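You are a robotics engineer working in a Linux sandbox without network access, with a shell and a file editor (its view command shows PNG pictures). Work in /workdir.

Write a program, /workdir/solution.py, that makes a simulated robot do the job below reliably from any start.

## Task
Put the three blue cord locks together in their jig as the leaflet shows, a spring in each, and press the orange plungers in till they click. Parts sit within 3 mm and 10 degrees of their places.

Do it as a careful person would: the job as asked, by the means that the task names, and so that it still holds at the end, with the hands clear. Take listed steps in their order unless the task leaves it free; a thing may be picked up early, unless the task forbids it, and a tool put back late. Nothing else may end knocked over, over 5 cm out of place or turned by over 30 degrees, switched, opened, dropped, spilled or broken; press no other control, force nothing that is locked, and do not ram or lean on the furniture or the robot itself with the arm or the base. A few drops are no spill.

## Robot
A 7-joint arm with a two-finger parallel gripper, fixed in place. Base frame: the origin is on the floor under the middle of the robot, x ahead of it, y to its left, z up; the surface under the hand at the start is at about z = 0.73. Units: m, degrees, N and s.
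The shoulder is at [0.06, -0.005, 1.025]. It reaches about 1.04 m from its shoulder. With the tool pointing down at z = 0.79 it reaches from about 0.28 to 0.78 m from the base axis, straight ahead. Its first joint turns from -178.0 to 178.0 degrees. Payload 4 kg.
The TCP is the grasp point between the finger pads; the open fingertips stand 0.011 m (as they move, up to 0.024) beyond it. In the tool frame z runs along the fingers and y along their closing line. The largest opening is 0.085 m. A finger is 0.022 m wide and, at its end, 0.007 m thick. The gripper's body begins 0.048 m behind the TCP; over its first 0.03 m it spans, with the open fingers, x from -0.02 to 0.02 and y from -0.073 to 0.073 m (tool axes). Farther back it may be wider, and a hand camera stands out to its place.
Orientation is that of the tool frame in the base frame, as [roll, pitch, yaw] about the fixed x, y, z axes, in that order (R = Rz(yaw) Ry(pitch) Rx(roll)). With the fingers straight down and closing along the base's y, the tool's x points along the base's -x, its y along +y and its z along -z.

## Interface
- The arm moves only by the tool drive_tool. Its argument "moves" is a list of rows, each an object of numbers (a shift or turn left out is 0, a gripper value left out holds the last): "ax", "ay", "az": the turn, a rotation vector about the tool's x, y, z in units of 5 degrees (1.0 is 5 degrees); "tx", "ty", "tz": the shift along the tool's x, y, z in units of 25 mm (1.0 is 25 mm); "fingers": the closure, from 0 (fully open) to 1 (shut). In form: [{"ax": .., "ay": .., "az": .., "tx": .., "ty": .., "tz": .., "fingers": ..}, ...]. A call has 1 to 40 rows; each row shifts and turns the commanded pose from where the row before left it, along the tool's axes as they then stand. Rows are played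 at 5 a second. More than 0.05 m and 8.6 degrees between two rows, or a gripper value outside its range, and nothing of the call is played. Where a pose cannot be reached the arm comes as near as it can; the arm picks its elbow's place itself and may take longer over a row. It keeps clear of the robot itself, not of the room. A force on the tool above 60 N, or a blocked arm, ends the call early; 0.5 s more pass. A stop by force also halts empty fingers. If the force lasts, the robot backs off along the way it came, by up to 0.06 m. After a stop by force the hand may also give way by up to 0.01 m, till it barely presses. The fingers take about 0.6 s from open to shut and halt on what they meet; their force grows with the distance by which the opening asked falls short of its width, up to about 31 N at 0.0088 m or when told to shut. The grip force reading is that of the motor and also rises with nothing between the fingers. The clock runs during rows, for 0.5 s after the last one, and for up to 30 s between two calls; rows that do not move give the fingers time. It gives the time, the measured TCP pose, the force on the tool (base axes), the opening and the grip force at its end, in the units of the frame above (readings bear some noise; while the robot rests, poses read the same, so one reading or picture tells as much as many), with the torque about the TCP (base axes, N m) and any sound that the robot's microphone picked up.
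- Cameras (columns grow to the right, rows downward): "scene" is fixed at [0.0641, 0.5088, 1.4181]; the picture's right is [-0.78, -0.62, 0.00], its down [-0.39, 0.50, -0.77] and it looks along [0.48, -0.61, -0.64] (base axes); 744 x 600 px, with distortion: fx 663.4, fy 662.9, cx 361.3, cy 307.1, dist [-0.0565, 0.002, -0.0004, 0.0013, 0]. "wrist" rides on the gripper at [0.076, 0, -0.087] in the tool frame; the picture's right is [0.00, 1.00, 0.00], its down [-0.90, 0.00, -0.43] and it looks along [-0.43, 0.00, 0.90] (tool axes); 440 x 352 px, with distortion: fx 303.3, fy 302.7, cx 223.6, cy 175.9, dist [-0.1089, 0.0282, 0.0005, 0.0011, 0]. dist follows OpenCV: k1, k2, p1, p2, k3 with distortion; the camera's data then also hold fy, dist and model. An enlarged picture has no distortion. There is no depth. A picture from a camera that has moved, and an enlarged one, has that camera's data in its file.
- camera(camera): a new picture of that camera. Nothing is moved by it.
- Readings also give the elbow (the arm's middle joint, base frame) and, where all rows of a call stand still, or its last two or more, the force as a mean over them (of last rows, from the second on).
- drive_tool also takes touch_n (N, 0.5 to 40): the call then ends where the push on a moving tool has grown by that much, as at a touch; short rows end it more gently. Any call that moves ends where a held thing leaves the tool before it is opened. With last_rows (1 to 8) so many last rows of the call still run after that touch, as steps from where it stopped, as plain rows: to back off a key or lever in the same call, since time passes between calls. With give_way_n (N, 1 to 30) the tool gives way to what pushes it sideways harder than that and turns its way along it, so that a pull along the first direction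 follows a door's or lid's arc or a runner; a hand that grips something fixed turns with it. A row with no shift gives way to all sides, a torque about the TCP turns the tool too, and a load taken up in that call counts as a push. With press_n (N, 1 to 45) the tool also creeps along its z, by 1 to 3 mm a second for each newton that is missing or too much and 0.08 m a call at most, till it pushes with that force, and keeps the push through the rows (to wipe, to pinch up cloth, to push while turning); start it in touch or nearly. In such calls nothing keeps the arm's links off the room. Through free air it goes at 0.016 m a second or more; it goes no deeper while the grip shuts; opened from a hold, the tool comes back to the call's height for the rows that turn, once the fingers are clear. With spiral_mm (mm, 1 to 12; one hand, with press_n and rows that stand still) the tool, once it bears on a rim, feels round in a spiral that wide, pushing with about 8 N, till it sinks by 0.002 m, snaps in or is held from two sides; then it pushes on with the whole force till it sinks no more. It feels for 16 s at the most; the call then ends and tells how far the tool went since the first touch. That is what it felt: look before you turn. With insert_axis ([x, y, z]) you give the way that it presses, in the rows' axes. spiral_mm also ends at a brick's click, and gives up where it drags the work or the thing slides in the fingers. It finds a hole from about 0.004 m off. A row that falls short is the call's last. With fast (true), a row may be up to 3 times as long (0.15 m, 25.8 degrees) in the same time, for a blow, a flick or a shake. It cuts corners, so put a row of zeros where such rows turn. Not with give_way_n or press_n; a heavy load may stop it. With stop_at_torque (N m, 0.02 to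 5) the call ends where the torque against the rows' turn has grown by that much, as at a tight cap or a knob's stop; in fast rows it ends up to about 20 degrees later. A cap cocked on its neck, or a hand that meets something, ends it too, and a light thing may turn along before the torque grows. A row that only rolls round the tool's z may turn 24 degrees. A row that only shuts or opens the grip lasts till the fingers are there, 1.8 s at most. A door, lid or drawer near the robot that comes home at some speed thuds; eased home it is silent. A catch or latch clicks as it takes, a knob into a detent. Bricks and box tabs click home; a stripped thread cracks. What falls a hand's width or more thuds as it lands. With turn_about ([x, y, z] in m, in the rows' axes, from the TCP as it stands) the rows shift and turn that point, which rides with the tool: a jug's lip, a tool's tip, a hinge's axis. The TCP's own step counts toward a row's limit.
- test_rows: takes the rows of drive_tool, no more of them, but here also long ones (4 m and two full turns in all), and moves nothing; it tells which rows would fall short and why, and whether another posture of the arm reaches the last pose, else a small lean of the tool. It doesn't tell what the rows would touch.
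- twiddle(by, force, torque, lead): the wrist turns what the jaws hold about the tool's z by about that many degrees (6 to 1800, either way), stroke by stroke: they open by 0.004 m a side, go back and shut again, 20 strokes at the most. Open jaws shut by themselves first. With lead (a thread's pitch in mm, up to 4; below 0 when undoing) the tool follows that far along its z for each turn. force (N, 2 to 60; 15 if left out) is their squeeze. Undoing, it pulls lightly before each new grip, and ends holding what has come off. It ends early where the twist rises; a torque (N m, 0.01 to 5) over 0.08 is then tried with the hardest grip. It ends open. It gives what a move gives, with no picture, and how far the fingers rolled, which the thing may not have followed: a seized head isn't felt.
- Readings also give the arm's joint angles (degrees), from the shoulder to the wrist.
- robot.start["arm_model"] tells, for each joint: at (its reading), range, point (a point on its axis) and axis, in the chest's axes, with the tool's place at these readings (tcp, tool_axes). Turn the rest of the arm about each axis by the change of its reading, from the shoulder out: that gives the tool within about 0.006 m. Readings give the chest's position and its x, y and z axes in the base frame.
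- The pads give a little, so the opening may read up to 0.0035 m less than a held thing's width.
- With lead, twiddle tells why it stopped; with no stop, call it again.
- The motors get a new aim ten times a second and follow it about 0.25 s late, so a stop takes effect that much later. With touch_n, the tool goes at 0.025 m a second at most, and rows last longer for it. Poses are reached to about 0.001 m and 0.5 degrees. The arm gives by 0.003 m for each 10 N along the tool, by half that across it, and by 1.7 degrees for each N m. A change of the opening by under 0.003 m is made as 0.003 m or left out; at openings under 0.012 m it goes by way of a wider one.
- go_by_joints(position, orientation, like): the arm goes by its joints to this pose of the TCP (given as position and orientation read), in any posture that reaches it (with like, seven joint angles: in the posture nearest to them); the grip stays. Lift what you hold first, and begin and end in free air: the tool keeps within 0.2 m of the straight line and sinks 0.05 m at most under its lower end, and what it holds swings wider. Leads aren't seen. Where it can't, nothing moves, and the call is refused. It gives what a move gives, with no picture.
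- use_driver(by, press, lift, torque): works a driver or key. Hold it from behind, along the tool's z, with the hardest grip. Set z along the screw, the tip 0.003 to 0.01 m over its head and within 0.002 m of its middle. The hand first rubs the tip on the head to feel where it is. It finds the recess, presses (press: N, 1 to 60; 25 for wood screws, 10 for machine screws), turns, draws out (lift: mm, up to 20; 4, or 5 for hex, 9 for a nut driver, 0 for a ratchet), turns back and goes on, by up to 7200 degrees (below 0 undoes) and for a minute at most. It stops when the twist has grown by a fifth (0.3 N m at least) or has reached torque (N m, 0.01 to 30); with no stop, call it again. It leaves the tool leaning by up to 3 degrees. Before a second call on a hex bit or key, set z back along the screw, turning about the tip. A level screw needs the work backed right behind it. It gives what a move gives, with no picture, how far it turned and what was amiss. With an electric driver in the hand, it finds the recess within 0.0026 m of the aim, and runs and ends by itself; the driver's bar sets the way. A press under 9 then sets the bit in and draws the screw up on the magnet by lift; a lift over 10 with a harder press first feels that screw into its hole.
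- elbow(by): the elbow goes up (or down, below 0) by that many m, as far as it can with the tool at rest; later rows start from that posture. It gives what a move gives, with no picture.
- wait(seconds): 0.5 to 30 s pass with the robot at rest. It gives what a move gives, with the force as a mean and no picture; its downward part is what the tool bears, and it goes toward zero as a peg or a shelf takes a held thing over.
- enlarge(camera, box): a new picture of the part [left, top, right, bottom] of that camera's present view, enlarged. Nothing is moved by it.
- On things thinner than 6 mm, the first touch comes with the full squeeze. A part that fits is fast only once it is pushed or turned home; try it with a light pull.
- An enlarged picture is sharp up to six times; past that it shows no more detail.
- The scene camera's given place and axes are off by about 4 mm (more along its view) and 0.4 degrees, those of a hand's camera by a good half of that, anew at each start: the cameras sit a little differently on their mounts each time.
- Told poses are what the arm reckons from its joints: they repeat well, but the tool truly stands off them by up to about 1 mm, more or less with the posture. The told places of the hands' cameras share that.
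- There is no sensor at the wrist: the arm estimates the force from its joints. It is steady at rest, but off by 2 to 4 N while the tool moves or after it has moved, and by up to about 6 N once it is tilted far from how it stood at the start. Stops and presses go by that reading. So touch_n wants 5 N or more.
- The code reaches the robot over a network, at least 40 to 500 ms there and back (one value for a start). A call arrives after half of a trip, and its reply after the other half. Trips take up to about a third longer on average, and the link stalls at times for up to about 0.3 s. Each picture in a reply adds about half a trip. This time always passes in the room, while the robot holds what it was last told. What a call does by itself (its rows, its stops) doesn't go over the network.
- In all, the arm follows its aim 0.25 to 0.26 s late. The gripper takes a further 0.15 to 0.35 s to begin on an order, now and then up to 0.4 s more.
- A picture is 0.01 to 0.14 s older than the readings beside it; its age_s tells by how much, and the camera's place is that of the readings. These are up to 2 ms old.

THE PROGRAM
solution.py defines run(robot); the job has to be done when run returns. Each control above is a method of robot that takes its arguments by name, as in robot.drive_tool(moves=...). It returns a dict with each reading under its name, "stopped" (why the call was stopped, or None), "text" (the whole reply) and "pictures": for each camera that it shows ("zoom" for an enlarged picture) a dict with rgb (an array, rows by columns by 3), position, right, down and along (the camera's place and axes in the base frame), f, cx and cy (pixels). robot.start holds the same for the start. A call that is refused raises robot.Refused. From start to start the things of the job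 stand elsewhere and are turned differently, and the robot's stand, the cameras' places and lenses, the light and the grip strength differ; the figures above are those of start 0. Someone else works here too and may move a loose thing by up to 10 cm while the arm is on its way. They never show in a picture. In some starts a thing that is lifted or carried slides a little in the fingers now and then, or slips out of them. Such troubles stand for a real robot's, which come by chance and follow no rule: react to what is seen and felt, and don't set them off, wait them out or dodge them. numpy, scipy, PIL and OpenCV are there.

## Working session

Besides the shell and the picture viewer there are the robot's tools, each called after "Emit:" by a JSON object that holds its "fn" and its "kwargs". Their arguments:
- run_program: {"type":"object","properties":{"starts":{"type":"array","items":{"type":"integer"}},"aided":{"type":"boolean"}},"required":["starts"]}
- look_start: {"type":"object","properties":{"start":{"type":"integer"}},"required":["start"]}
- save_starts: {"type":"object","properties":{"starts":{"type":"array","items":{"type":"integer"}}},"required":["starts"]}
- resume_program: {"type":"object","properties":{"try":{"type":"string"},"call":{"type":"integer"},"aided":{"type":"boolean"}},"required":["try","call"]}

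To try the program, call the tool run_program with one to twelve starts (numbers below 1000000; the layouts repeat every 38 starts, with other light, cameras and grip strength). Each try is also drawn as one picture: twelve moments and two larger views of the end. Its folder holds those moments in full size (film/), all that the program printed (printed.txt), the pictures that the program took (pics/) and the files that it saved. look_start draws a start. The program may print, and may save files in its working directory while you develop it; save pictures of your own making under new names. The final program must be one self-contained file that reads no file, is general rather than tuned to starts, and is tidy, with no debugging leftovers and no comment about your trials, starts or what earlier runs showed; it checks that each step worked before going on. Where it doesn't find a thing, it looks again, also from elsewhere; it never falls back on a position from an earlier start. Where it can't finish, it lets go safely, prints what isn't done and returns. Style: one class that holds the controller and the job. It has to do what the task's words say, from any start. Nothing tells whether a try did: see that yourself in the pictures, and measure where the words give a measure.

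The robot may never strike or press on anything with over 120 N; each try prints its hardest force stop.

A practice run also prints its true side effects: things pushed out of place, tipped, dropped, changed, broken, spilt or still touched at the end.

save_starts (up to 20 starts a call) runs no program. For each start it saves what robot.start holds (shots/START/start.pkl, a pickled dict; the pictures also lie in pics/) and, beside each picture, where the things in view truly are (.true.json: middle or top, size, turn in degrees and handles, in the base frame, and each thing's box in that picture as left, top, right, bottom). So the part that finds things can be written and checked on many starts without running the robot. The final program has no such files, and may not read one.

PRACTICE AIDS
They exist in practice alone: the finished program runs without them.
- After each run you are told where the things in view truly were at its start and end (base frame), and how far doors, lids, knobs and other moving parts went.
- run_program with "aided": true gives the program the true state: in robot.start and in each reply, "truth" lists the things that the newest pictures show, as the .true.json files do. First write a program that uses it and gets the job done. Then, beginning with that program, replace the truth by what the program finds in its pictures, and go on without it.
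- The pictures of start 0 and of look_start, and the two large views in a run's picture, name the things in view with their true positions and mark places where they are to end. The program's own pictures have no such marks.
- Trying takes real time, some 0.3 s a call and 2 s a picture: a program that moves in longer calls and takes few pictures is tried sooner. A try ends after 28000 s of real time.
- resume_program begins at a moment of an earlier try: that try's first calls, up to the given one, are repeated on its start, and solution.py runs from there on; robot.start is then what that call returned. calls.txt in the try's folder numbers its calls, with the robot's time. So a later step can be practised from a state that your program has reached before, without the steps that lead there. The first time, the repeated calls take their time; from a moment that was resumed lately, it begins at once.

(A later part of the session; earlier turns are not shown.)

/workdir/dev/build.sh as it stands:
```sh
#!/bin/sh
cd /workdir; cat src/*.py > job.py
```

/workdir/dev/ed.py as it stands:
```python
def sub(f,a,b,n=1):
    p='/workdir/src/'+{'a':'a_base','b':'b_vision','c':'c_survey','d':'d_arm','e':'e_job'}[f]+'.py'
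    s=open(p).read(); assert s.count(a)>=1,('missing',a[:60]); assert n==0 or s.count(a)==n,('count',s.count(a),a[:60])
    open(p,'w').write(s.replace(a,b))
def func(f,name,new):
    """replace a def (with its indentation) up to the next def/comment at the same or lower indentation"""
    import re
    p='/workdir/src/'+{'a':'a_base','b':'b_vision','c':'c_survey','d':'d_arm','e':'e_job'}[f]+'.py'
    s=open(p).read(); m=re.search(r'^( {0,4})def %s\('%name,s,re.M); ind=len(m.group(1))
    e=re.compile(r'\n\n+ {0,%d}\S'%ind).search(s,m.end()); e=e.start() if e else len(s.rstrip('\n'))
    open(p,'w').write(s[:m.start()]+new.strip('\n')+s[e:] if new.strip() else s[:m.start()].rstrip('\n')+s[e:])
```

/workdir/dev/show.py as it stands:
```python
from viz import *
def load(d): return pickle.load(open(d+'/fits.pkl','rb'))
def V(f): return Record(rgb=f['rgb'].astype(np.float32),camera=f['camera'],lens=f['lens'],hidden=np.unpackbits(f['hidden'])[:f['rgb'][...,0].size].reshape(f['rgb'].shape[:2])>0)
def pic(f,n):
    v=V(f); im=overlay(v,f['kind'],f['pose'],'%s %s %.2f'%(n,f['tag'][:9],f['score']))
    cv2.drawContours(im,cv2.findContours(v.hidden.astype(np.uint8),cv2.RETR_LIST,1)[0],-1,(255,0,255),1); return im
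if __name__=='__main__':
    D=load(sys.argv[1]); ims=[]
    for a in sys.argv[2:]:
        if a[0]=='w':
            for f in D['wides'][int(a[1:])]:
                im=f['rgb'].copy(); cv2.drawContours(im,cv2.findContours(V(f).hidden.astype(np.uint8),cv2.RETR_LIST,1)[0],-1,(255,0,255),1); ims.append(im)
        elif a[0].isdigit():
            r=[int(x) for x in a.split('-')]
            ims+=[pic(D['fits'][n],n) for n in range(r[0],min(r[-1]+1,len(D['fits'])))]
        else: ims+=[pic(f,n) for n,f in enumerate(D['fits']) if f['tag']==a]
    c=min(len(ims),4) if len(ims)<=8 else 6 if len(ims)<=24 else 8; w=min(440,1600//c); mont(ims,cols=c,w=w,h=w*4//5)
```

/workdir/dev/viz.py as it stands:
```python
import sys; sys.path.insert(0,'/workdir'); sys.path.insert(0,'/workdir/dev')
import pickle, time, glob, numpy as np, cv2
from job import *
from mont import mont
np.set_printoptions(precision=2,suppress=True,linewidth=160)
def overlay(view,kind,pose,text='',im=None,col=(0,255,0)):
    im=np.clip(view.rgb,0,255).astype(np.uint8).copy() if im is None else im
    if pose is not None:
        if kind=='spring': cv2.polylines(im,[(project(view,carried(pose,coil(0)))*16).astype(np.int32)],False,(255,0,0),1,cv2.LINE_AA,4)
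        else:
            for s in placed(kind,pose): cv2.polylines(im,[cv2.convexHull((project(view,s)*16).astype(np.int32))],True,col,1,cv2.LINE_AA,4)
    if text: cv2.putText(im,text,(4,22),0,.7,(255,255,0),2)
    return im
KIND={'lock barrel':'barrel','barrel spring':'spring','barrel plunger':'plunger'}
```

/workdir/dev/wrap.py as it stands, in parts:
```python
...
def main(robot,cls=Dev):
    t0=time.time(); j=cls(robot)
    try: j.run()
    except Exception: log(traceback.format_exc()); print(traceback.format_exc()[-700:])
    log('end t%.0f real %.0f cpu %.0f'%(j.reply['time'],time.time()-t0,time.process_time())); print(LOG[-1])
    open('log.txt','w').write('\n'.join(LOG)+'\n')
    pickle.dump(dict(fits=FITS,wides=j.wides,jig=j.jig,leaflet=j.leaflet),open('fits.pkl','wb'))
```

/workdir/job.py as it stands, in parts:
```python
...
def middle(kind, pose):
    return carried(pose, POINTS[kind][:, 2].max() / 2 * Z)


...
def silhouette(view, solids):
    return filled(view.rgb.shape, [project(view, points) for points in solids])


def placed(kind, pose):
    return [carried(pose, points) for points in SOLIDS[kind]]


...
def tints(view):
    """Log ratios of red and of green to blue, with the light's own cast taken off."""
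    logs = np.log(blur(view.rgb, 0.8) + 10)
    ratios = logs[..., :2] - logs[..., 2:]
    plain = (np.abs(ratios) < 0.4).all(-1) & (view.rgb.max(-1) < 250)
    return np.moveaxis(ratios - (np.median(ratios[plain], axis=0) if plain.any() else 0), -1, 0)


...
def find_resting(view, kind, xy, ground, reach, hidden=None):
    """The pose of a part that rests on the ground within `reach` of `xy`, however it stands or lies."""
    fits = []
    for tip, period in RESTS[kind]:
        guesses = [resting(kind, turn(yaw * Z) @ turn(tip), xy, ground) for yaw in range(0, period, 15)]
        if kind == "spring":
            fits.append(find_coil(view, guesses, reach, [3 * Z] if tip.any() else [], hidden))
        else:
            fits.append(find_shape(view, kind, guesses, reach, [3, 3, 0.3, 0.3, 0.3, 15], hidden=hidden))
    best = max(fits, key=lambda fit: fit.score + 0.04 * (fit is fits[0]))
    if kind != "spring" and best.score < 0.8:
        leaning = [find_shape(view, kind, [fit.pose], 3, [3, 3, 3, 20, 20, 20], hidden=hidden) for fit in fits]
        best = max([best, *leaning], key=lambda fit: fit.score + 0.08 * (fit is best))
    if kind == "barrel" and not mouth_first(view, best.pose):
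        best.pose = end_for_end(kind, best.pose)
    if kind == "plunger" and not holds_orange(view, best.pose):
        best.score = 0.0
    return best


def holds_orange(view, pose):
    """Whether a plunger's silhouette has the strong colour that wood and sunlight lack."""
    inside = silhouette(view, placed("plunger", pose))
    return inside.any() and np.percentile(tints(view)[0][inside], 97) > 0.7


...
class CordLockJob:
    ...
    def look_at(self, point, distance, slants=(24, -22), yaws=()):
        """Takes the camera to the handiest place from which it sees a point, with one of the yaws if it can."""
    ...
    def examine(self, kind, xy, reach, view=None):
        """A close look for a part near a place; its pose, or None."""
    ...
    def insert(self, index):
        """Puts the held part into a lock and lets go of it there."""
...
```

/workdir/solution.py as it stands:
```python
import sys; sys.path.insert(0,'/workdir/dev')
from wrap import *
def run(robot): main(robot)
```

```bash
cd /workdir && cat src/e_job.py
```

```text
# ---------------------------------------------------------------------------------------------
# The job
# ---------------------------------------------------------------------------------------------

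class CordLockJob:
    """The controller and the job. A step that fails raises RuntimeError and is tried anew."""

    def __init__(self, robot):
        self.robot = robot
        self.snaps = 0
        self.take_readings(robot.start)
        self.optics = robot.start["pictures"]["wrist"]
        self.told_camera = np.linalg.inv(self.tool) @ view_of(self.optics).camera
        self.mount = np.eye(4)  # the camera's true pose in its told one
        self.jig = self.leaflet = None
        self.fixed_heights = np.full(MAP_SHAPE, TABLE, np.float32)
        self.clutter, self.bare = np.zeros(MAP_SHAPE, bool), np.zeros(MAP_SHAPE, bool)
        self.parts = []  # the loose parts
        self.duds = []  # spots that a close look found empty
        self.locks = [{}, {}, {}]  # for each socket, the poses of the parts in it
        self.clicked = set()
        self.held = None
        self.last_seen = []  # places from which a part has gone
        self.failed_grasps = []
        self.tries = Counter()

    # ----- Moving -----

    def take_readings(self, reply):
        axes = Rotation.from_euler("xyz", reply["orientation"], degrees=True).as_matrix()
        self.tool = pose_of(1000 * np.array(reply["position"]), axes)
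        self.width = 1000 * reply["width"]
        self.force = np.array(reply["contact_force"])
        self.joints = reply["joint angles"]
        self.snaps += bool(re.search(r"heard:.*(snap|click)", reply["text"]))

    def play(self, rows, **options):
        """Plays rows until they end or one call is stopped; tells whether it was."""
        for first in range(0, len(rows), 40):
            reply = self.robot.drive_tool(moves=rows[first:first + 40], **options)
            self.take_readings(reply)
            if self.held and self.width < self.held.width - 8:
                self.last_seen.append(Record(kind=self.held.kind, xy=self.held_pose()[:2, 3]))
                kind, self.held = self.held.kind, None
                raise RuntimeError(f"the {kind} left the fingers")
            if reply["stopped"]:
                return True
        return False

    def follow(self, poses, **options):
        rows = []
        for before, after in zip([self.tool, *poses], poses):
            step = np.linalg.inv(before) @ after
            rotation = Rotation.from_matrix(step[:3, :3]).as_rotvec(degrees=True)
            rows.append(dict(zip(("tx", "ty", "tz", "ax", "ay", "az"), map(float, [*step[:3, 3] / 25, *rotation / 5]))))
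        return self.play(rows, **options)

    def straight(self, goal, step=20.0, **options):
        return self.follow(between(self.tool, goal, step), **options)

    def settle(self, goal, point=FINGERTIP * Z, within=0.3):
        """Brings a point of the tool's frame to where the goal has it."""
        for _ in range(4):
            miss = carried(goal, point) - carried(self.tool, point)
            if np.linalg.norm(miss) < within:
                return
            self.straight(goal)
        if np.linalg.norm(carried(goal, point) - carried(self.tool, point)) > 2.5:
            raise RuntimeError("the hand can't get to its place")

    def rise(self, by):
        self.straight(within_reach(shifted(self.tool, by * Z)), step=12)

    def set_opening(self, width):
        closure = float(np.clip(1 - width / FULL_OPENING, 0, 1))
        if abs(self.width - width) > 2:
            self.play([{"fingers": closure}])

    def unwound_yaw(self):
        """The hand's yaw, counted so that its last joint has not passed a stop."""
        base = bearing(wrist_of(self.tool))
        return base + self.joints[6] + wrap(yaw_and_tilt(self.tool)[0] - base - self.joints[6])

    def turning_to(self, pose):
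        base = bearing(wrist_of(pose))
        return abs(base + wrap(yaw_and_tilt(pose)[0] - base) - self.unwound_yaw())

    def held_pose(self):
        return self.tool @ self.held.grip

    def moving_points(self):
        opening = int(self.width) + 1
        points = hand_points(opening - 2, opening)
        return np.vstack([points, carried(self.held.grip, POINTS[self.held.kind][::4])]) if self.held else points

    def heights(self, spare, without=None):
        """Height map of all that is known, grown sideways by `spare`."""
        heights = np.maximum(self.fixed_heights, np.where(self.clutter, np.float32(TABLE + 20), 0))
        things = [(part.kind, part.pose) for part in self.parts if part is not without]
        solids = [solid for kind, pose in things + [item for lock in self.locks for item in lock.items()]
                  for solid in placed(kind, pose)]
        for solid in solids + (jig_solids(self.jig) if self.jig is not None else []):
            np.maximum(heights, np.float32(solid[:, 2].max()), out=heights, where=filled(MAP_SHAPE, [cells(solid)]))
        return cv2.dilate(heights, cv2.getStructuringElement(cv2.MORPH_ELLIPSE, (2 * spare + 1,) * 2))

    def travel_heights(self):
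        """As heights, with room to spare and as if a part stood everywhere."""
        return np.maximum(self.heights(10), TABLE + HEIGHT["barrel"]) + 10

    def travel(self, goal):
        """Goes to a pose: up as far as the way asks, across, and down."""
        heights, points = self.travel_heights(), self.moving_points()
        for failures in range(4):
            poses = swing(self.tool, self.unwound_yaw(), goal)
            needs = np.array([pose[2, 3] - headroom(heights, pose, points) for pose in poses])
            level = max(needs[needs > [pose[2, 3] for pose in poses]], default=0)
            poses = [within_reach(shifted(pose, max(level - pose[2, 3], 0) * Z)) for pose in poses]
            way = between(self.tool, poses[0], 20) + [poses[0]] * 2 * bool(level > self.tool[2, 3] + 2)
            for pose in poses[1:] + [poses[-1]] * 2 * bool(level > goal[2, 3] + 2):
                way += between(way[-1], pose, 45)
            if self.follow(way + between(way[-1], goal, 15)):
                self.rise(25)
            elif np.abs(self.tool - goal)[:3, 3].max() < 5 and np.abs(self.tool - goal)[:3, :3].max() < 0.06:
                return
            elif failures == 1:
                self.unfold()
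        raise RuntimeError("the hand can't get to its place")

    def unfold(self):
        """Takes the arm, high over the table, into its plain posture with the elbow up."""
        angle, roll = bearing(self.tool[:3, 3]), 90.0 * (np.sign(self.joints[6]) or 1)
        home = np.array([*SHOULDER[:2], TABLE + 330]) + 420 * turn(angle * Z)[:, 0]
        if self.tool[2, 3] < TABLE + 220:
            self.rise(60)
            self.straight(pose_of(home, self.tool[:3, :3]), step=35)
        self.take_readings(self.robot.go_by_joints(
            position=(home / 1000).tolist(), orientation=[180.0, 0.0, float(wrap(angle + roll))],
            like=[float(angle), 20.0, 0.0, 85.0, 0.0, 75.0, float(roll)]))

    # ----- Looking -----

    def enlarge(self, window):
        """A view of part of the wrist camera's picture, with what the hand hides in it."""
        view = view_of(self.robot.enlarge(camera="wrist", box=[int(edge) for edge in window])["pictures"]["zoom"])
        view.told, view.camera = view.camera, view.camera @ self.mount
        half = self.width / 2
        fingers = [carried(self.tool, box(*spans)) for spans in finger_boxes(half, half)]
        view.fingers = silhouette(view, fingers)
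        held = placed(self.held.kind, self.held_pose()) if self.held else []
        view.hidden = grown(view.fingers | silhouette(view, held), 1.5 * scale_at(view, self.tool[:3, 3]))
        return view

    def pixel_of(self, point):
        """Where a point is in the wrist camera's own picture, and the pixels per mm there."""
        x, y, z = carried(np.linalg.inv(self.tool @ self.told_camera @ self.mount), point)
        ray, (k1, k2) = np.array([x, y]) / max(z, 1), self.optics["dist"][:2]
        stretch = 1 + k1 * (ray @ ray) + k2 * (ray @ ray) ** 2
        return self.optics["f"] * stretch * ray + [self.optics["cx"], self.optics["cy"]], self.optics["f"] / max(z, 1)

    def zoom(self, point, size):
        """A close view, `size` high, of a point."""
        pixel, scale = self.pixel_of(point)
        whole = np.array(self.optics["rgb"].shape[1::-1])
        span = whole * np.clip(size * scale / whole[1], 0.125, 1)
        corner = np.clip(pixel - span / 2, 0, whole - span)
        return self.enlarge([*corner, *(corner + span)])

    def wide_view(self, window=(0, 0, 440, 352)):
        view = self.enlarge(window)
        self.hide_known(view)
        return view

    def hide_known(self, view):
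        solids = [solid for lock in self.locks for kind, pose in lock.items() for solid in placed(kind, pose)]
        solids += [leaflet_solid(self.leaflet)] if self.leaflet is not None else []
        view.hidden = view.hidden | grown(silhouette(view, solids), 3)

    def vantage(self, point, distance, yaw, slant):
        """The tool's pose for a view of a point, `slant` off the vertical, clear of the fingers."""
        above = float(np.clip(25 - slant, 0, 14))
        ray = turn(above * Y) @ self.told_camera[:3, 2]
        axes = tool_axes(yaw, np.degrees(np.arctan2(-ray[0], ray[2])) - slant)
        return pose_of(point - axes @ (self.told_camera[:3, 3] + distance * ray), axes)

    def look_at(self, point, distance, slants=(24, -22), yaws=()):
        """Takes the camera to the handiest place from which it sees a point, with one of the yaws if it can."""
        heights, points = self.travel_heights(), self.moving_points()
        others = [self.unwound_yaw(), *(bearing(point) + np.arange(-150, 151, 15))]
        options = []
        for (i, yaw), (j, slant), extra in product(enumerate([*yaws, *others]), enumerate(slants), (0, 40, 90)):
            pose = self.vantage(point, distance + extra, yaw, slant)
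            if reachable(pose, 3) and headroom(heights, pose, points) > 0:
                options.append((self.turning_to(pose) + 500 * (i >= len(yaws)) + 150 * j + 2 * extra, pose))
        if not options:
            raise RuntimeError("the camera can't get a view")
        self.travel(min(options, key=lambda option: option[0])[1])

    def survey(self, shift=0.0):
        """Wide views from an arc of stations over the table."""
        side = np.sign(wrap(self.unwound_yaw() - bearing(self.tool[:3, 3]))) or 1
        stations = np.linspace(-36, 36, 5) if not shift else np.linspace(-45, 45, 6)
        views = []
        for angle in stations[::1 if bearing(self.tool[:3, 3]) < 0 else -1]:
            axes = tool_axes(angle + 90 * side, 15)
            camera = np.array([*SHOULDER[:2], TABLE + 420]) + (550 + shift) * turn(angle * Z)[:, 0]
            self.travel(pose_of(camera - axes @ self.told_camera[:3, 3], axes))
            views += [self.wide_view((left, 0, left + 275, 220)) for left in (0, 165)]
        return views

    def find_socket(self, pose, reach):
        view = self.zoom(middle("socket", pose), 44 + 2 * reach)
        fit = find_shape(view, "socket", [pose], reach, [3, 3, 0.5, 0.3, 0.3, 3], hidden=view.hidden)
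        fit.view = view
        return fit

    def find_jig(self):
        """Finds the jig and the leaflet behind it; returns the survey's views."""
        self.unfold()
        for shift in (0, -40, 30):
            views = self.survey(shift)
            for jig in jig_candidates(views)[:4]:
                self.leaflet = find_leaflet(views, jig)
                if self.leaflet is None:
                    continue
                self.fixed_heights = leaflet_heights(self.leaflet)
                if self.calibrate(jig):
                    for view in views:
                        view.camera = view.told @ self.mount
                        self.hide_known(view)
                    return views
            self.leaflet = None
        raise RuntimeError("the jig was not found")

    def calibrate(self, jig):
        """Measures the jig's pose and the camera's mount together, from views on several sides."""
        along = heading(jig[:3, 0])
        along += 180 * round((self.unwound_yaw() - along) / 180)
        quarter = -90 * np.sign(along - bearing(jig[:3, 3]))
        sights = []
        for quarters, distance, slant in ((0, 330, 5), (0, 190, 24), (1, 200, -10), (2, 190, 24), (2, 330, 5)):
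            try:
                self.look_at(jig[:3, 3], distance, [slant, -22], [along + quarters * quarter])
            except RuntimeError:
                continue
            for index in range(3):
                fit = self.find_socket(socket_pose(jig, index), 10)
                if fit.score > SURE["socket"]:
                    sights.append((index, fit.view, middle("socket", fit.pose)))
            if len(sights) < 2:
                return False
        if len(sights) < 5:
            return False

        def poses(state):
            return pose_of(state[:3], turn(state[3:6])), jig @ pose_of([*state[6:8], 0], turn(state[8] * Z))

        def misses(state):
            mount, moved = poses(state)
            errors = []
            for index, view, centre in sights:
                tried = Record(camera=view.told @ mount, lens=view.lens)
                error = project(tried, middle("socket", socket_pose(moved, index))) - project(view, centre)
                errors += list(error / scale_at(view, centre) / 0.5)
            return np.r_[errors, state[:3] / 1.5, state[3:6] / 0.2]

        self.mount, self.jig = poses(least_squares(misses, np.zeros(9), loss="soft_l1").x)
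        return True

    # ----- Keeping track of the loose parts -----

    def ground_at(self, xy):
        tops = [solid[:, 2].max() for solid in plate_solids(self.jig)
                if map_value(grown(filled(MAP_SHAPE, [cells(solid)]), 2), xy)]
        return max(tops, default=TABLE)

    def known_at(self, kind, xy, within=14):
        return next((part for part in self.parts
                     if part.kind == kind and np.linalg.norm(middle(kind, part.pose)[:2] - xy[:2]) < within), None)

    def missing(self, kind):
        return 3 - sum(kind in lock for lock in self.locks) - sum(part.kind == kind for part in self.parts)

    def forget(self, part):
        self.parts = [other for other in self.parts if other is not part]

    def examine(self, kind, xy, reach, view=None):
        """A close look for a part near a place; its pose, or None."""
        ground = self.ground_at(xy)
        if view is None:
            view = self.zoom(np.array([*xy[:2], ground + HEIGHT[kind] / 2]), 2 * reach + HEIGHT[kind] + 16)
        fit = find_resting(view, kind, xy, ground, reach, view.hidden)
        centre = middle(kind, fit.pose)
        if fit.score > SURE[kind] - 0.08 and self.ground_at(centre) != ground:
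            level = self.ground_at(centre)
            centre = on_level(view, project(view, centre), centre[2] + level - ground)
< truncated lines 297-464 >
...f.failed_grasps.pop()
        return grasp

    def lose(self, part):
        self.forget(part)
        self.last_seen.append(Record(kind=part.kind, xy=middle(part.kind, part.pose)[:2]))
        raise RuntimeError(f"a {part.kind} is not where it was")

    def measure_grip(self):
        """Measures how the held part sits between the pads; tells whether it could."""
        held, axes = self.held, self.tool[:3, :3]
        guess = self.tool @ held.expected
        view = self.zoom(middle(held.kind, guess), HEIGHT[held.kind] + 22)
        if held.kind == "spring":
            fit = find_coil(view, [guess], 8, [5 * axes[:, 1]])
        else:
            fit = fit_outline(view, held.kind, guess, [1.5, 0.7, 0.5, 0.7, 1.2, 4], axes)
            guesses = [tipped(held.kind, guess, angle * axes[:, 1]) for angle in range(-30, 31, 10)]
            rough = match_shape(view, held.kind, guesses, 10)[0]
            slid = fit_outline(view, held.kind, rough.pose, [4, 0.7, 5, 0.7, 12, 4], axes)
            if slid.score > fit.score + 0.1:
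                fit, held.expected = slid, np.linalg.inv(self.tool) @ slid.pose
        seen = fit.score > SURE[held.kind] - 0.1
        if seen:
            held.grip = np.linalg.inv(self.tool) @ fit.pose
        return seen

    def free_place(self, rest):
        """The tool's pose that puts the held part, with that lean, on a free and handy piece of table."""
        kind, grip = self.held.kind, self.held.grip
        heights = self.heights(12)
        free = cv2.distanceTransform((self.bare & (self.heights(0) <= TABLE)).astype(np.uint8), cv2.DIST_L2, 5)
        spots = self.jig[:2, 3] + np.mgrid[-200:201:20, -300:301:20].reshape(2, -1).T
        reach = np.linalg.norm(spots - SHOULDER[:2], axis=1)
        costs = (np.linalg.norm(spots - self.tool[:2, 3], axis=1) / 2 + np.linalg.norm(spots - self.jig[:2, 3], axis=1) / 2
                 + 8 * np.maximum(60 - map_value(free, spots), 0) + 10 * np.maximum(np.abs(reach - 520) - 130, 0))
        tilt = wrap(rest - lean_of(tool_axes(0) @ grip[:3, 2], 0))
        hand = hand_points(self.held.width, self.held.width + 14)
        for spot in spots[np.argsort(costs)][:60]:
            options = []
            for offset in range(-135, 136, 15):
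                axes = tool_axes(bearing(spot) + offset, tilt)
                tool = resting(kind, axes @ grip[:3, :3], spot, TABLE) @ np.linalg.inv(grip)
                if (map_value(free, spot) > 25 and reachable(tool, 10) and reachable(shifted(tool, 70 * Z), 10)
                        and headroom(heights, tool, hand) > -1):
                    sideways = abs(abs(offset) - 90) * (3 if abs(rest) > 25 or abs(tilt) > 35 else 0.2)
                    options.append((self.turning_to(tool) + sideways, tool))
            if options:
                return min(options, key=lambda option: option[0])[1]
        raise RuntimeError("there is no free place on the table")

    def put_down(self, rest=0.0):
        """Sets the held part on the table with that lean."""
        kind = self.held.kind
        self.measure_grip()
        for _ in range(3):
            goal = self.free_place(rest)
            self.travel(shifted(goal, 70 * Z))
            self.look_round(carried(goal, FINGERTIP * Z), 90)
            pose = goal @ self.held.grip
            if map_value(self.heights(20), middle(kind, pose)) <= TABLE:
                break
        self.measure_grip()
        tilt = wrap(rest - lean_of(tool_axes(0) @ self.held.grip[:3, 2], 0))
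        axes = tool_axes(yaw_and_tilt(goal)[0], np.clip(tilt, -42, 60))
        pose = resting(kind, axes @ self.held.grip[:3, :3], middle(kind, pose), TABLE)
        goal = pose @ np.linalg.inv(self.held.grip)
        self.straight(shifted(goal, 12 * Z), step=12)
        self.settle(shifted(goal, 12 * Z), within=0.6)
        self.straight(shifted(goal, -0.8 * Z), step=2, touch_n=6)
        self.parts.append(Record(kind=kind, pose=pose))
        self.release(14)

    def release(self, room):
        width, self.held = self.held.width, None
        self.set_opening(width + room)
        self.rise(30)

    # ----- Assembling -----

    def seat(self, kind, index):
        pose = self.locks[index].get("barrel", socket_pose(self.jig, index))
        return pose_of([*pose[:2, 3], SEAT[kind]], turn(heading(pose[:3, 0]) * Z))

    def find_seated(self, kind, index):
        """The pose of a barrel or plunger in a lock, or None."""
        seat = self.seat(kind, index)
        view = self.zoom(carried(seat, 24 * Z), 56)
        fit = find_shape(view, "seated " + kind, [seat], 3, [1.5, 1.5, 0.4, 0.3, 0.3, 2], hidden=view.hidden)
        there = fit.score > SURE[kind] and np.linalg.norm(fit.pose[:3, 3] - seat[:3, 3]) < 4
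        return fit.pose if there and (kind == "plunger" or mouth_first(view, fit.pose)) else None

    def check_lock(self, kind, index):
        """Looks whether a part is in its place in a lock, and notes what it saw."""
        seat = self.seat(kind, index)
        yaws = heading(self.jig[:3, 0]) + np.array([0, 180])
        if kind == "spring":
            self.set_opening(40)
            self.look_at(carried(seat, 16 * Z), 180, [3, -6], yaws)
            fit = match_coil(self.zoom(carried(seat, 16 * Z), 26), spun(seat, 60), 2.5)[0]
            pose = fit.pose if fit.score > SURE[kind] else None
        else:
            self.look_at(carried(seat, 24 * Z), 185, [22, -20], yaws)
            pose = self.find_seated(kind, index)
        lock = {other: self.locks[index][other] for other in KINDS[:KINDS.index(kind)]}
        self.locks[index] = lock if pose is None else {**self.locks[index], kind: pose}
        return pose is not None

    def tool_for(self, pose):
        """The tool's pose that has the held part at an upright pose, or turned by half a turn from it."""
        grip = self.held.grip
        if self.held.kind == "spring":
            across = unit(np.cross(grip[:3, 2], -Y))
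            grip = pose_of(grip[:3, 3], np.c_[across, np.cross(grip[:3, 2], across), grip[:3, 2]])
        options = [pose @ pose_of(axes=turn(yaw * Z)) @ np.linalg.inv(grip) for yaw in (0, 180)]
        return min(options, key=lambda tool: self.turning_to(tool) + 1000 * (not reachable(tool)))

    def grip_is_fit(self):
        """Whether enough of the held part stands out, straight enough, to go into the jig."""
        kind = self.held.kind
        hand = carried(np.linalg.inv(self.held.grip), hand_points(self.held.width, self.held.width))
        needed = {"barrel": SOCKET_DEPTH + 2, "spring": 3.5, "plunger": RIM - SEAT["plunger"] + 1}[kind]
        return hand[:, 2].min() > needed and -self.held.grip[2, 2] > np.cos(np.radians(25))

    def insert(self, index):
        """Puts the held part into a lock and lets go of it there."""
        kind = self.held.kind
        mouth = PLATE + SOCKET_DEPTH if kind == "barrel" else RIM
        seat = self.seat(kind, index)
        self.travel(within_reach(self.tool_for(shifted(seat, (mouth + 55 - seat[2, 3]) * Z))))
        if not self.measure_grip() or not self.grip_is_fit():
            raise RuntimeError(f"the {kind} sits badly in the fingers")
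        if kind == "barrel":
            fit = self.find_socket(seat, 3)
            found = fit.pose if fit.score > SURE["socket"] else None
        else:
            found = self.find_seated("barrel", index)
        if found is None:
            self.last_seen += [Record(kind="barrel", xy=seat[:2, 3])] * (kind != "barrel")
            raise RuntimeError(f"the place for the {kind} is not as it should be")
        seat[:2, 3] = middle("socket" if kind == "barrel" else "barrel", found)[:2]
        for offset in [(0, 0), (0, 0), (1.8, 0), (-1.8, 0), (0, 1.3), (0, -1.3), (3.5, 0), (-3.5, 0)]:
            aim = seat @ pose_of([*offset, 0])
            over = shifted(aim, (mouth + 5 - aim[2, 3]) * Z)
            self.straight(self.tool_for(over), step=12)
            if not self.measure_grip() or not self.grip_is_fit():
                raise RuntimeError(f"the {kind} sits badly in the fingers")
            self.settle(self.tool_for(over), self.held.grip[:3, 3])
            snaps = self.snaps
            if self.lower_into(aim):
                if kind == "plunger" and self.snaps > snaps:
                    self.clicked.add(index)
                self.last_seen.append(Record(kind=kind, xy=seat[:2, 3]))
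                self.release(10)
                return
        raise RuntimeError(f"the {kind} does not go in")

    def lower_into(self, seat):
        """Lowers the held part till it is home; if it is not, draws it out again."""
        kind, goal = self.held.kind, self.tool_for(seat)
        if kind == "spring":
            goal = shifted(goal, (RIM + 1.5 - carried(goal, self.moving_points()[:-32])[:, 2].min()) * Z)
        start = self.tool
        for push in (6, 9):
            self.straight(shifted(goal, (0 if kind == "spring" else -2) * Z), step=2, touch_n=push)
            if self.tool[2, 3] < goal[2, 3] + (1 if kind == "spring" else 2.5 if push == 6 else 6):
                return True
        self.straight(start, step=4)
        return False

    def press(self, index):
        """Pushes a plunger down with the shut fingertips till it clicks."""
        if not self.check_lock("plunger", index):
            raise RuntimeError("a plunger is not in its barrel")
        top = carried(self.locks[index]["plunger"], HEIGHT["plunger"] * Z)
        along = heading(self.jig[:3, 0])
        goal = min((pose_of(top + FINGERTIP * Z, tool_axes(yaw)) for yaw in (along, along + 180)), key=self.turning_to)
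        self.set_opening(0)
        self.travel(within_reach(shifted(goal, 14 * Z)))
        self.settle(shifted(goal, 6 * Z), within=0.5)
        unloaded, snaps = self.force[2], self.snaps
        self.straight(shifted(goal, -4 * Z), step=1.5, touch_n=8)
        for _ in range(25):
            if self.snaps > snaps or self.force[2] - unloaded > 32:
                break
            self.play([{"tz": 1.5 / 25}])
        if self.snaps > snaps:
            self.clicked.add(index)
        self.rise(30)

    def in_the_way(self, part):
        along, across, _ = carried(np.linalg.inv(self.jig), middle(part.kind, part.pose))
        return abs(along) < 90 and abs(across) < (30 if part.kind == "spring" else 38)

    def choose(self, kind):
        """The part to handle next and its grasp: one that is on the jig, one of that kind, or one beside such."""
        wanted = [part for part in self.parts if part.kind == kind]
        beside = [part for part in self.parts if part.kind != kind
                  and any(np.linalg.norm(part.pose[:2, 3] - other.pose[:2, 3]) < 70 for other in wanted)]
        for group in ([part for part in self.parts if self.in_the_way(part)], wanted, beside):
            plans = []
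            for part in sorted(group, key=lambda part: np.linalg.norm(part.pose[:2, 3] - self.jig[:2, 3])):
                grasp = self.plan_grasp(part)
                if grasp and grasp.cost < 22:
                    plans.append((part, grasp))
                    if grasp.cost < 3:
                        break
            if plans:
                return min(plans, key=lambda plan: plan[1].cost)
        return None

    def follow_up(self, gone):
        """Finds a part again that was let go or lost: in the lock that it was over, or else around there."""
        for index, lock in enumerate(self.locks):
            over_it = np.linalg.norm(gone.xy - socket_pose(self.jig, index)[:2, 3]) < 25
            if over_it and len(lock) >= KINDS.index(gone.kind) and self.check_lock(gone.kind, index):
                break
        if self.missing(gone.kind) > 0:
            self.search_near(gone)

    def look_again(self, kind):
        """Looks for the parts of a kind in the locks and then all over the table."""
        self.tries[kind] += 1
        for index, lock in enumerate(self.locks):
            if len(lock) == KINDS.index(kind) and self.check_lock(kind, index):
                return
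        self.set_opening(FULL_OPENING)
        self.duds, self.parts = [], []
        self.take_stock(self.survey((0, -40, 30)[self.tries[kind] % 3]))

    def advance(self, kind, index):
        """One step toward having a part of that kind in a lock."""
        self.tries[kind, index] += 1
        choice = self.choose(kind)
        if choice is None:
            self.look_again(kind)
            return
        grasp = self.pick(*choice)
        if self.held.kind == kind and grasp.direct:
            self.insert(index)
        else:
            self.put_down(grasp.rest)

    def step(self):
        """Does the next thing that there is to do; tells whether there was any."""
        if self.jig is None:
            self.tries["jig"] += 1
            if self.tries["jig"] > 2:
                return False
            self.take_stock(self.find_jig())
            return True
        if self.last_seen:
            self.follow_up(self.last_seen.pop())
            return True
        for kind, index in product(KINDS, range(3)):
            if len(self.locks[index]) == KINDS.index(kind) and self.tries[kind, index] < 14 and self.tries[kind] < 4:
                self.advance(kind, index)
                return True
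        for index, lock in enumerate(self.locks):
            if "plunger" in lock and index not in self.clicked and self.tries["press", index] < 3:
                self.tries["press", index] += 1
                self.press(index)
                return True
        return False

    def recover(self):
        """Gets the hand free and empty after a step that failed."""
        for _ in range(3):
            try:
                if headroom(self.travel_heights(), self.tool, self.moving_points()) < 0:
                    self.rise(30)
                if self.held:
                    lean = lean_of(self.held_pose()[:3, 2], yaw_and_tilt(self.tool)[0])
                    self.put_down(0.0 if abs(lean) < 45 else lean)
                return
            except (RuntimeError, self.robot.Refused) as trouble:
                print("While getting the hand free:", trouble)

    def run(self):
        busy = True
        while busy:
            try:
                busy = self.step()
            except (RuntimeError, self.robot.Refused) as trouble:
                print("Trying again:", trouble)
                self.recover()
        self.rise(max(RIM + 130 - self.tool[2, 3], 0))
        self.report()

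    def report(self):
        for index, lock in enumerate(self.locks):
            lacking = [kind for kind in KINDS if kind not in lock]
            if lacking:
                print(f"Not done: lock {index + 1} lacks its {', '.join(lacking)}.")
            elif index not in self.clicked:
                print(f"Not done: lock {index + 1} was pressed but not heard to click.")
        if len(self.clicked) == 3:
            print("All three cord locks are together.")


def run(robot):
    CordLockJob(robot).run()
```

```bash
cd /workdir && cp job.py solution_fallback.py && sed -n 294,468p src/e_job.py
```

```text
        if fit.score > SURE[kind] - 0.08 and self.ground_at(centre) != ground:
            level = self.ground_at(centre)
            centre = on_level(view, project(view, centre), centre[2] + level - ground)
            fit = find_resting(view, kind, centre, level, 3, view.hidden)
        in_lock = any(lock and np.linalg.norm(centre[:2] - socket_pose(self.jig, index)[:2, 3]) < 7
                      and centre[2] < RIM for index, lock in enumerate(self.locks))
        return fit.pose if fit.score > SURE[kind] and not in_lock else None

    def enter(self, kind, pose):
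        self.forget(self.known_at(kind, middle(kind, pose), 10))
        self.parts.append(Record(kind=kind, pose=pose))

    def check_spot(self, spot, from_here=False):
        point = np.array([*spot.xy, TABLE + HEIGHT[spot.kind] / 2])
        if not from_here:
            try:
                self.look_at(point, 230)
            except RuntimeError:
                return
        pose = self.examine(spot.kind, spot.xy, 14)
        if pose is None:
            self.duds.append(spot)
        else:
            self.enter(spot.kind, pose)

    def is_new(self, spot):
        tried = any(dud.kind == spot.kind and np.linalg.norm(dud.xy - spot.xy) < 8 for dud in self.duds)
        return not tried and not self.known_at(spot.kind, spot.xy, 18)

    def read_views(self, views):
        """Brings the maps up to date and returns the spots that may be parts, the likeliest first."""
        table = read_table(views, self.jig)
        self.clutter = np.where(table.seen, table.clutter | self.clutter & grown(~table.seen, 30), self.clutter)
        self.bare = np.where(table.seen, table.bare, self.bare)

        def promise(spot):
            surroundings = spot.xy + oval(35, 35, 0, 2)[:, :2]
            distance = np.linalg.norm(spot.xy - self.jig[:2, 3])
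            return spot.strength * (0.3 + map_value(self.bare, surroundings).mean()) / (1 + (distance / 350) ** 4)

        covered = grown(self.clutter, 5)
        spots = [spot for spot in table.spots if spot.kind != "spring" or not map_value(covered, spot.xy)]
        return sorted(spots, key=promise, reverse=True)

    def gather(self, spots, patience):
        """Looks closely at spots until all parts are known or so many looks were in vain."""
        for kind in KINDS:
            limit = len(self.duds) + patience
            for spot in spots:
                if spot.kind == kind and self.missing(kind) > 0 and len(self.duds) < limit and self.is_new(spot):
                    self.check_spot(spot)

    def scan_jig(self):
        """Looks for springs on and beside the jig, where wide views don't show them."""
        along = heading(self.jig[:3, 0])
        for offset in (-87, -29, 29, 87):
            if self.missing("spring") <= 0:
                return
            point = carried(self.jig, [offset, 0, 8])
            self.look_at(point, 240, yaws=[along + turn_by for turn_by in range(0, 360, 90)])
            view = self.zoom(point, 105)
            for _ in range(3):
                pose = self.examine("spring", point, 42, view)
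                if pose is None:
                    break
                self.enter("spring", pose)
                view.hidden = view.hidden | grown(silhouette(view, placed("spring", pose)), 4)

    def take_stock(self, views):
        """Finds the loose parts in a survey's views."""
        spots = self.read_views(views)
        self.gather(spots, 2)
        if self.missing("spring") > 0:
            self.scan_jig()
        self.gather(spots, 12)

    def look_round(self, xy, radius):
        """Notes what has come to stand near a place since it was last seen."""
        spots = [spot for spot in self.read_views([self.wide_view()])
                 if spot.strength > 0.25 and np.linalg.norm(spot.xy - xy[:2]) < radius]
        for spot in [spot for spot in spots if self.is_new(spot)][:3]:
            self.check_spot(spot, from_here=True)

    def search_near(self, gone):
        """Looks for a part around the place from which it has gone."""
        self.set_opening(FULL_OPENING)
        self.duds = []
        self.look_at(np.array([*gone.xy, TABLE]), 380, slants=(8, -10, -25))
        self.gather(self.read_views([self.wide_view()]), 3)
        if self.missing("spring") > 0 and np.linalg.norm(gone.xy - self.jig[:2, 3]) < 220:
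            self.scan_jig()

    # ----- Picking up and putting down -----

    def plan_grasp(self, part):
        """The best way to take a part, or None."""
        options = []
        for spare, gap, penalty in ((7, 8, 0), (4, 6, 1), (2, 4, 2), (1, 3, 3.5)):
            if any(option.cost < penalty for option in options):
                break
            for grasp in grasps(part.kind, part.pose, self.heights(spare, without=part), gap):
                grasp.cost += penalty + self.turning_to(grasp.tool) / 300
                grasp.cost += abs(wrap(yaw_and_tilt(grasp.tool)[0] - bearing(grasp.tool[:3, 3]))) / 400
                grasp.cost += 3 * sum(np.linalg.norm(carried(tool, PAD_MARKS) - carried(grasp.tool, PAD_MARKS)) < 12
                                      for tool in self.failed_grasps)
                options.append(grasp)
        return min(options, key=lambda option: option.cost, default=None)

    def view_part(self, part, grasp):
        """Measures a part anew from two places over its grasp; tells whether it is still there."""
        heights, points = self.travel_heights(), self.moving_points()
        yaw, tilt = yaw_and_tilt(grasp.tool)
        axes, rays = tool_axes(yaw, max(tilt, -5)), []
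        for back, aside in ((145, 45), (95, 0)):
            options = [pose_of(middle(part.kind, part.pose) + axes @ [0, side * aside, -back], axes) for side in (1, -1)]
            options = [shifted(pose, max(-headroom(heights, pose, points), 0) * Z) for pose in options]
            options = [pose for pose in options if reachable(pose)]
            if options:
                self.travel(min(options, key=lambda pose: np.linalg.norm(pose[:3, 3] - SHOULDER) + 5 * pose[2, 3]))
            else:
                self.look_at(middle(part.kind, part.pose), back + 100)
            if aside:
                self.look_round(middle(part.kind, part.pose), 80)
            pose = self.examine(part.kind, middle(part.kind, part.pose), 12)
            if pose is None:
                continue
            part.pose, camera = pose, (self.tool @ self.told_camera @ self.mount)[:3, 3]
            rays.append((camera, unit(middle(part.kind, pose) - camera)))
        if len(rays) == 2:
            (first, first_way), (second, second_way) = rays
            lengths = np.linalg.lstsq(np.c_[first_way, -second_way], second - first, rcond=None)[0]
            crossing = second + lengths[1] * second_way
            change = crossing - middle(part.kind, part.pose)
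            if (np.linalg.norm(first + lengths[0] * first_way - crossing) < 1.5 and 3.5 < abs(change[2]) < 25
                    and crossing[2] > TABLE + 4 and (map_value(self.heights(15, without=part), crossing) > TABLE)):
                part.pose = shifted(part.pose, change)
        return pose is not None

    def pick(self, part, grasp):
        """Takes a part in the hand and lifts it; returns the grasp that was used."""
        self.set_opening(FULL_OPENING)
        for _ in range(3):
            if not self.view_part(part, grasp):
                self.lose(part)
            viewed, grasp = grasp, self.plan_grasp(part)
            if grasp is None:
                raise RuntimeError(f"the fingers have no room at a {part.kind}")
            if np.abs(viewed.tool - grasp.tool)[:3, :3].max() < 0.6:
                break
        self.failed_grasps.append(grasp.tool)  # until it has worked
        self.set_opening(grasp.width + 2 * grasp.gap)
        above = shifted(grasp.tool, (GRIP_DEPTH[part.kind] + 16) * Z)
        self.travel(above)
        self.settle(above, within=0.5)
        for _ in range(2):
            if not self.straight(grasp.tool, step=4, touch_n=8):
                self.settle(grasp.tool, within=0.5)
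                break
        if self.tool[2, 3] > grasp.tool[2, 3] + 2.5:
            raise RuntimeError(f"the fingers met something at a {part.kind}")
        self.set_opening(0)
        if not -4.5 < self.width - grasp.width < 2.5:
            self.set_opening(grasp.width + 2 * grasp.gap)
            self.rise(35)
            self.lose(part)
        grip = np.linalg.inv(self.tool) @ grasp.part
        grip[1, 3] -= middle(part.kind, grip)[1]
        self.held = Record(kind=part.kind, grip=grip, expected=grip, width=grasp.width)
        self.forget(part)
        self.rise(30)
        self.failed_grasps.pop()
        return grasp

    def lose(self, part):
        self.forget(part)
```

```bash
cd /workdir && grep -n "plunger" runs/013_start36/log.txt | sed -n 1,60p | cut -c1-200; cat runs/013_start36/printed.txt | head -30
```

```text
32:t80 check_spot plunger[ 616. -215.]
33:    #21 check_spot plunger 0.91 [ 618.  -216.5  730.1] ax[-0.0, 0.0, 1.0] h77
34:t83 check_spot plunger[ 738. -318.]
35:    #22 check_spot plunger 0.84 [ 742.7 -319.5  730. ] ax[0.0, -0.0, 1.0] h72
36:t87 check_spot plunger[ 641. -360.]
37:    #23 check_spot plunger 0.89 [ 648.2 -361.8  730.1] ax[-0.0, 0.0, 1.0] h-1
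149:   plan_grasp plunger [ 618.  -216.4  752.1] yaw/tilt [256.5   0. ] gap 8 direct True rest 0 cost 0.3
150:t356 pick plunger[ 618.  -216.4  746.1]
152:    #71 pick plunger 0.90 [ 618.  -216.5  730. ] ax[0.0, 0.0, 1.0] h75
153:    #72 pick plunger 0.92 [ 618.6 -216.3  730.1] ax[0.0, 0.0, 1.0] h76
154:   plan_grasp plunger [ 618.6 -216.2  752.1] yaw/tilt [255.7   0. ] gap 8 direct True rest 0 cost 0.3
156:    #73 measure_grip plunger 0.62 [ 708.2 -123.1  829.6] ax[-0.0, 0.0, 1.0] h91
157:    #74 measure_grip plunger 0.63 [ 708.2 -123.1  829.6] ax[0.0, 0.01, 1.0] h91
160:    #76 measure_grip plunger 0.62 [ 707.5 -123.8  778.3] ax[0.01, 0.01, 1.0] h92
161:    #77 measure_grip plunger 0.62 [ 707.6 -124.   778.5] ax[0.01, 0.01, 1.0] h91
164:t390 check_lock plunger 0
165:    #78 check_lock seated plunger 0.95 [ 708.7 -123.3  757.6] ax[-0.0, -0.0, 1.0] h93
166:   plan_grasp plunger [ 742.8 -319.6  752. ] yaw/tilt [-18.2  10. ] gap 8 direct False rest 0 cost 6.6
167:   plan_grasp plunger [ 648.2 -361.7  752.1] yaw/tilt [-1.  0.] gap 8 direct True rest 0 cost 0.4
168:t392 pick plunger[ 648.2 -361.7  746.1]
170:    #79 pick plunger 0.85 [ 647.8 -361.3  730.1] ax[-0.0, -0.0, 1.0] h-0
171:    #80 pick plunger 0.88 [ 647.8 -361.6  730.1] ax[-0.0, 0.0, 1.0] h-1
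172:   plan_grasp plunger [ 647.7 -361.6  752.1] yaw/tilt [-0.6  0. ] gap 8 direct True rest 0 cost 0.1
174:    #81 measure_grip plunger 0.64 [707.6 -69.3 829.6] ax[0.02, -0.01, 1.0] h89
175:    #82 measure_grip plunger 0.65 [707.6 -69.1 829.6] ax[0.02, -0.02, 1.0] h89
178:    #84 measure_grip plunger 0.65 [707.7 -70.3 779. ] ax[0.0, 0.0, 1.0] h89
179:    #85 measure_grip plunger 0.66 [707.7 -70.  779.1] ax[0.01, -0.01, 1.0] h88
183:t431 check_lock plunger 1
184:    #86 check_lock seated plunger 0.84 [708.5 -70.2 757.6] ax[-0.0, 0.0, 1.0] h87
185:   plan_grasp plunger [ 742.8 -319.6  752. ] yaw/tilt [-18.2  10. ] gap 8 direct False rest 0 cost 6.7
186:t432 pick plunger[ 742.8 -319.6  746. ]
188:    #87 pick plunger 0.85 [ 742.8 -319.3  730. ] ax[-0.0, -0.0, 1.0] h71
189:    #88 pick plunger 0.00 [ 743. -320.  730.] ax[-0.0, 0.0, 1.0] h71
190:  !! pick RuntimeError('a plunger is not where it was') [ 726.7 -314.3  839.1] [-14.8, 66.2, 39.7, 39.6, -39.7, 72.9, 22.0]
192:t445 search_near plunger[ 742.8 -319.4]
194:t449 check_spot plunger[ 742. -317.]
195:    #89 check_spot plunger 0.89 [ 742.4 -320.5  730. ] ax[0.01, -0.0, 1.0] h71
196:   plan_grasp plunger [ 742.6 -320.5  752. ] yaw/tilt [-18.9  10. ] gap 8 direct False rest 0 cost 6.4
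197:t454 pick plunger[ 742.5 -320.5  746. ]
199:    #90 pick plunger 0.80 [ 742.9 -319.5  730. ] ax[-0.0, -0.0, 1.0] h71
200:    #91 pick plunger 0.00 [ 742.9 -319.9  730.1] ax[-0.0, 0.0, 1.0] h71
201:  !! pick RuntimeError('a plunger is not where it was') [ 726.9 -314.3  839.4] [-14.5, 66.0, 40.3, 40.2, -40.4, 72.5, 21.5]
203:t462 search_near plunger[ 742.8 -319.5]
205:t466 check_spot plunger[ 743. -317.]
206:    #92 check_spot plunger 0.89 [ 742.4 -320.1  730. ] ax[0.01, -0.0, 1.0] h71
207:   plan_grasp plunger [ 742.5 -320.2  752. ] yaw/tilt [-18.9  10. ] gap 8 direct False rest 0 cost 6.4
208:t470 pick plunger[ 742.5 -320.1  746. ]
210:    #93 pick plunger 0.86 [ 743.  -319.3  730. ] ax[-0.0, -0.0, 1.0] h71
211:    #94 pick plunger 0.00 [ 743.1 -320.   730. ] ax[-0.0, 0.0, 1.0] h71
212:  !! pick RuntimeError('a plunger is not where it was') [ 727.6 -313.5  839.6] [-14.3, 66.2, 41.0, 40.0, -41.0, 72.9, 21.4]
214:t478 search_near plunger[ 743.  -319.3]
216:t482 check_spot plunger[ 743. -317.]
217:    #95 check_spot plunger 0.89 [ 742.4 -320.3  730. ] ax[0.01, -0.0, 1.0] h71
218:   plan_grasp plunger [ 742.6 -320.3  752. ] yaw/tilt [-18.8  10. ] gap 8 direct False rest 0 cost 6.4
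219:t487 pick plunger[ 742.5 -320.3  746. ]
221:    #96 pick plunger 0.86 [ 742.9 -319.6  730. ] ax[-0.0, -0.0, 1.0] h71
222:    #97 pick plunger 0.00 [ 742.9 -319.6  730. ] ax[-0.0, 0.0, 1.0] h71
223:  !! pick RuntimeError('a plunger is not where it was') [ 727.4 -313.4  839.3] [-14.2, 66.6, 42.2, 39.5, -42.2, 73.6, 21.4]
225:t495 search_near plunger[ 742.9 -319.6]
227:t499 check_spot plunger[ 743. -316.]
Trying again: a plunger is not where it was
Trying again: a plunger is not where it was
Trying again: a plunger is not where it was
Trying again: a plunger is not where it was
Trying again: a plunger is not where it was
Trying again: a plunger is not where it was
Trying again: a plunger is not where it was
Trying again: a plunger is not where it was
Trying again: a plunger is not where it was
Trying again: a plunger is not where it was
Trying again: a plunger is not where it was
Trying again: a plunger is not where it was
Trying again: a plunger is not where it was
Trying again: a plunger is not where it was
Not done: lock 3 lacks its plunger.
end t711 real 490 cpu 72
```

```bash
cd /workdir && cp job.py solution.py && python3 dev/show.py runs/013_start36 87-89 && python3 - <<'E'
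import pickle,sys
sys.path.insert(0,'.')
from job import *
d=pickle.load(open('runs/013_start36/fits.pkl','rb'))
for i in (87,88,89,71,72,79,80):
    f=d['fits'][i]; v=Record(rgb=f['rgb'].astype(np.float32),camera=f['camera'],lens=f['lens'])
    ins=silhouette(v,placed('plunger',f['pose']))
    print(i,f['score'],np.percentile(tints(v)[0][ins],[3,50,90,97,99]),np.median(v.rgb[ins],0),np.median(v.rgb[~ins],0))
E
```

```text
87 0.8504861536221453 [-0.01373455  0.18499494  0.49614043  0.97796247  1.17966782] [255. 250. 204.] [229. 227. 222.]
88 0.0 [-0.01217642  0.28945923  0.48048987  0.61897946  0.78704338] [255. 239. 180.] [207. 204. 196.]
89 0.8927574111756443 [0.02281597 0.60314631 1.39010258 1.62651254 1.98248936] [254. 196. 129.] [182. 181. 175.]
71 0.8999158135682386 [0.04433256 0.42058778 1.03182535 1.34170286 1.43811503] [255. 221. 158.] [210. 207. 201.]
72 0.9210845499202336 [0.10645503 0.43340397 0.93141432 1.09482388 1.23148497] [246. 210. 149.] [199. 195. 188.]
79 0.8496831413841854 [0.02022129 0.17112827 0.7758975  1.07363108 1.17600285] [250. 242. 202.] [229. 227. 221.]
80 0.8771710255806526 [0.02880657 0.23519254 0.48205066 0.76737905 0.86391687] [255. 249. 190.] [225. 222. 215.]
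```

View /tmp/m.png

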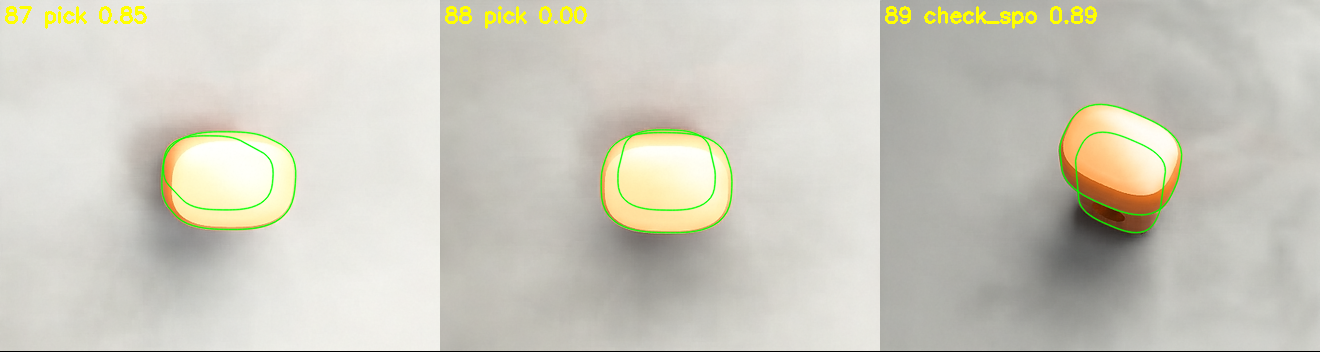

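```bash
cd /workdir && python3 - <<'E'
import sys; sys.path.insert(0,'dev')
from ed import *
sub('b','''    if kind == "plunger" and not holds_orange(view, best.pose):''','''    if kind == "plunger" and best.score < 0.76 and not holds_orange(view, best.pose):''')
sub('e','''            pose = self.examine(part.kind, middle(part.kind, part.pose), 12)
            if pose is None:
                continue
''','''            pose = self.examine(part.kind, middle(part.kind, part.pose), 12)
            if pose is None and rays:
                self.look_at(middle(part.kind, part.pose), 190, yaws=[yaw])
                pose = self.examine(part.kind, middle(part.kind, part.pose), 12)
            if pose is None:
                continue
''')
E
dev/build.sh; cat > dev/devsol.py <<'E'
import sys
sys.path.insert(0,'/workdir/dev')
from wrap import *
def run(robot): main(robot)
E
cp job.py solution_fallback.py; cp dev/devsol.py solution.py
```

```text
(no output)
```

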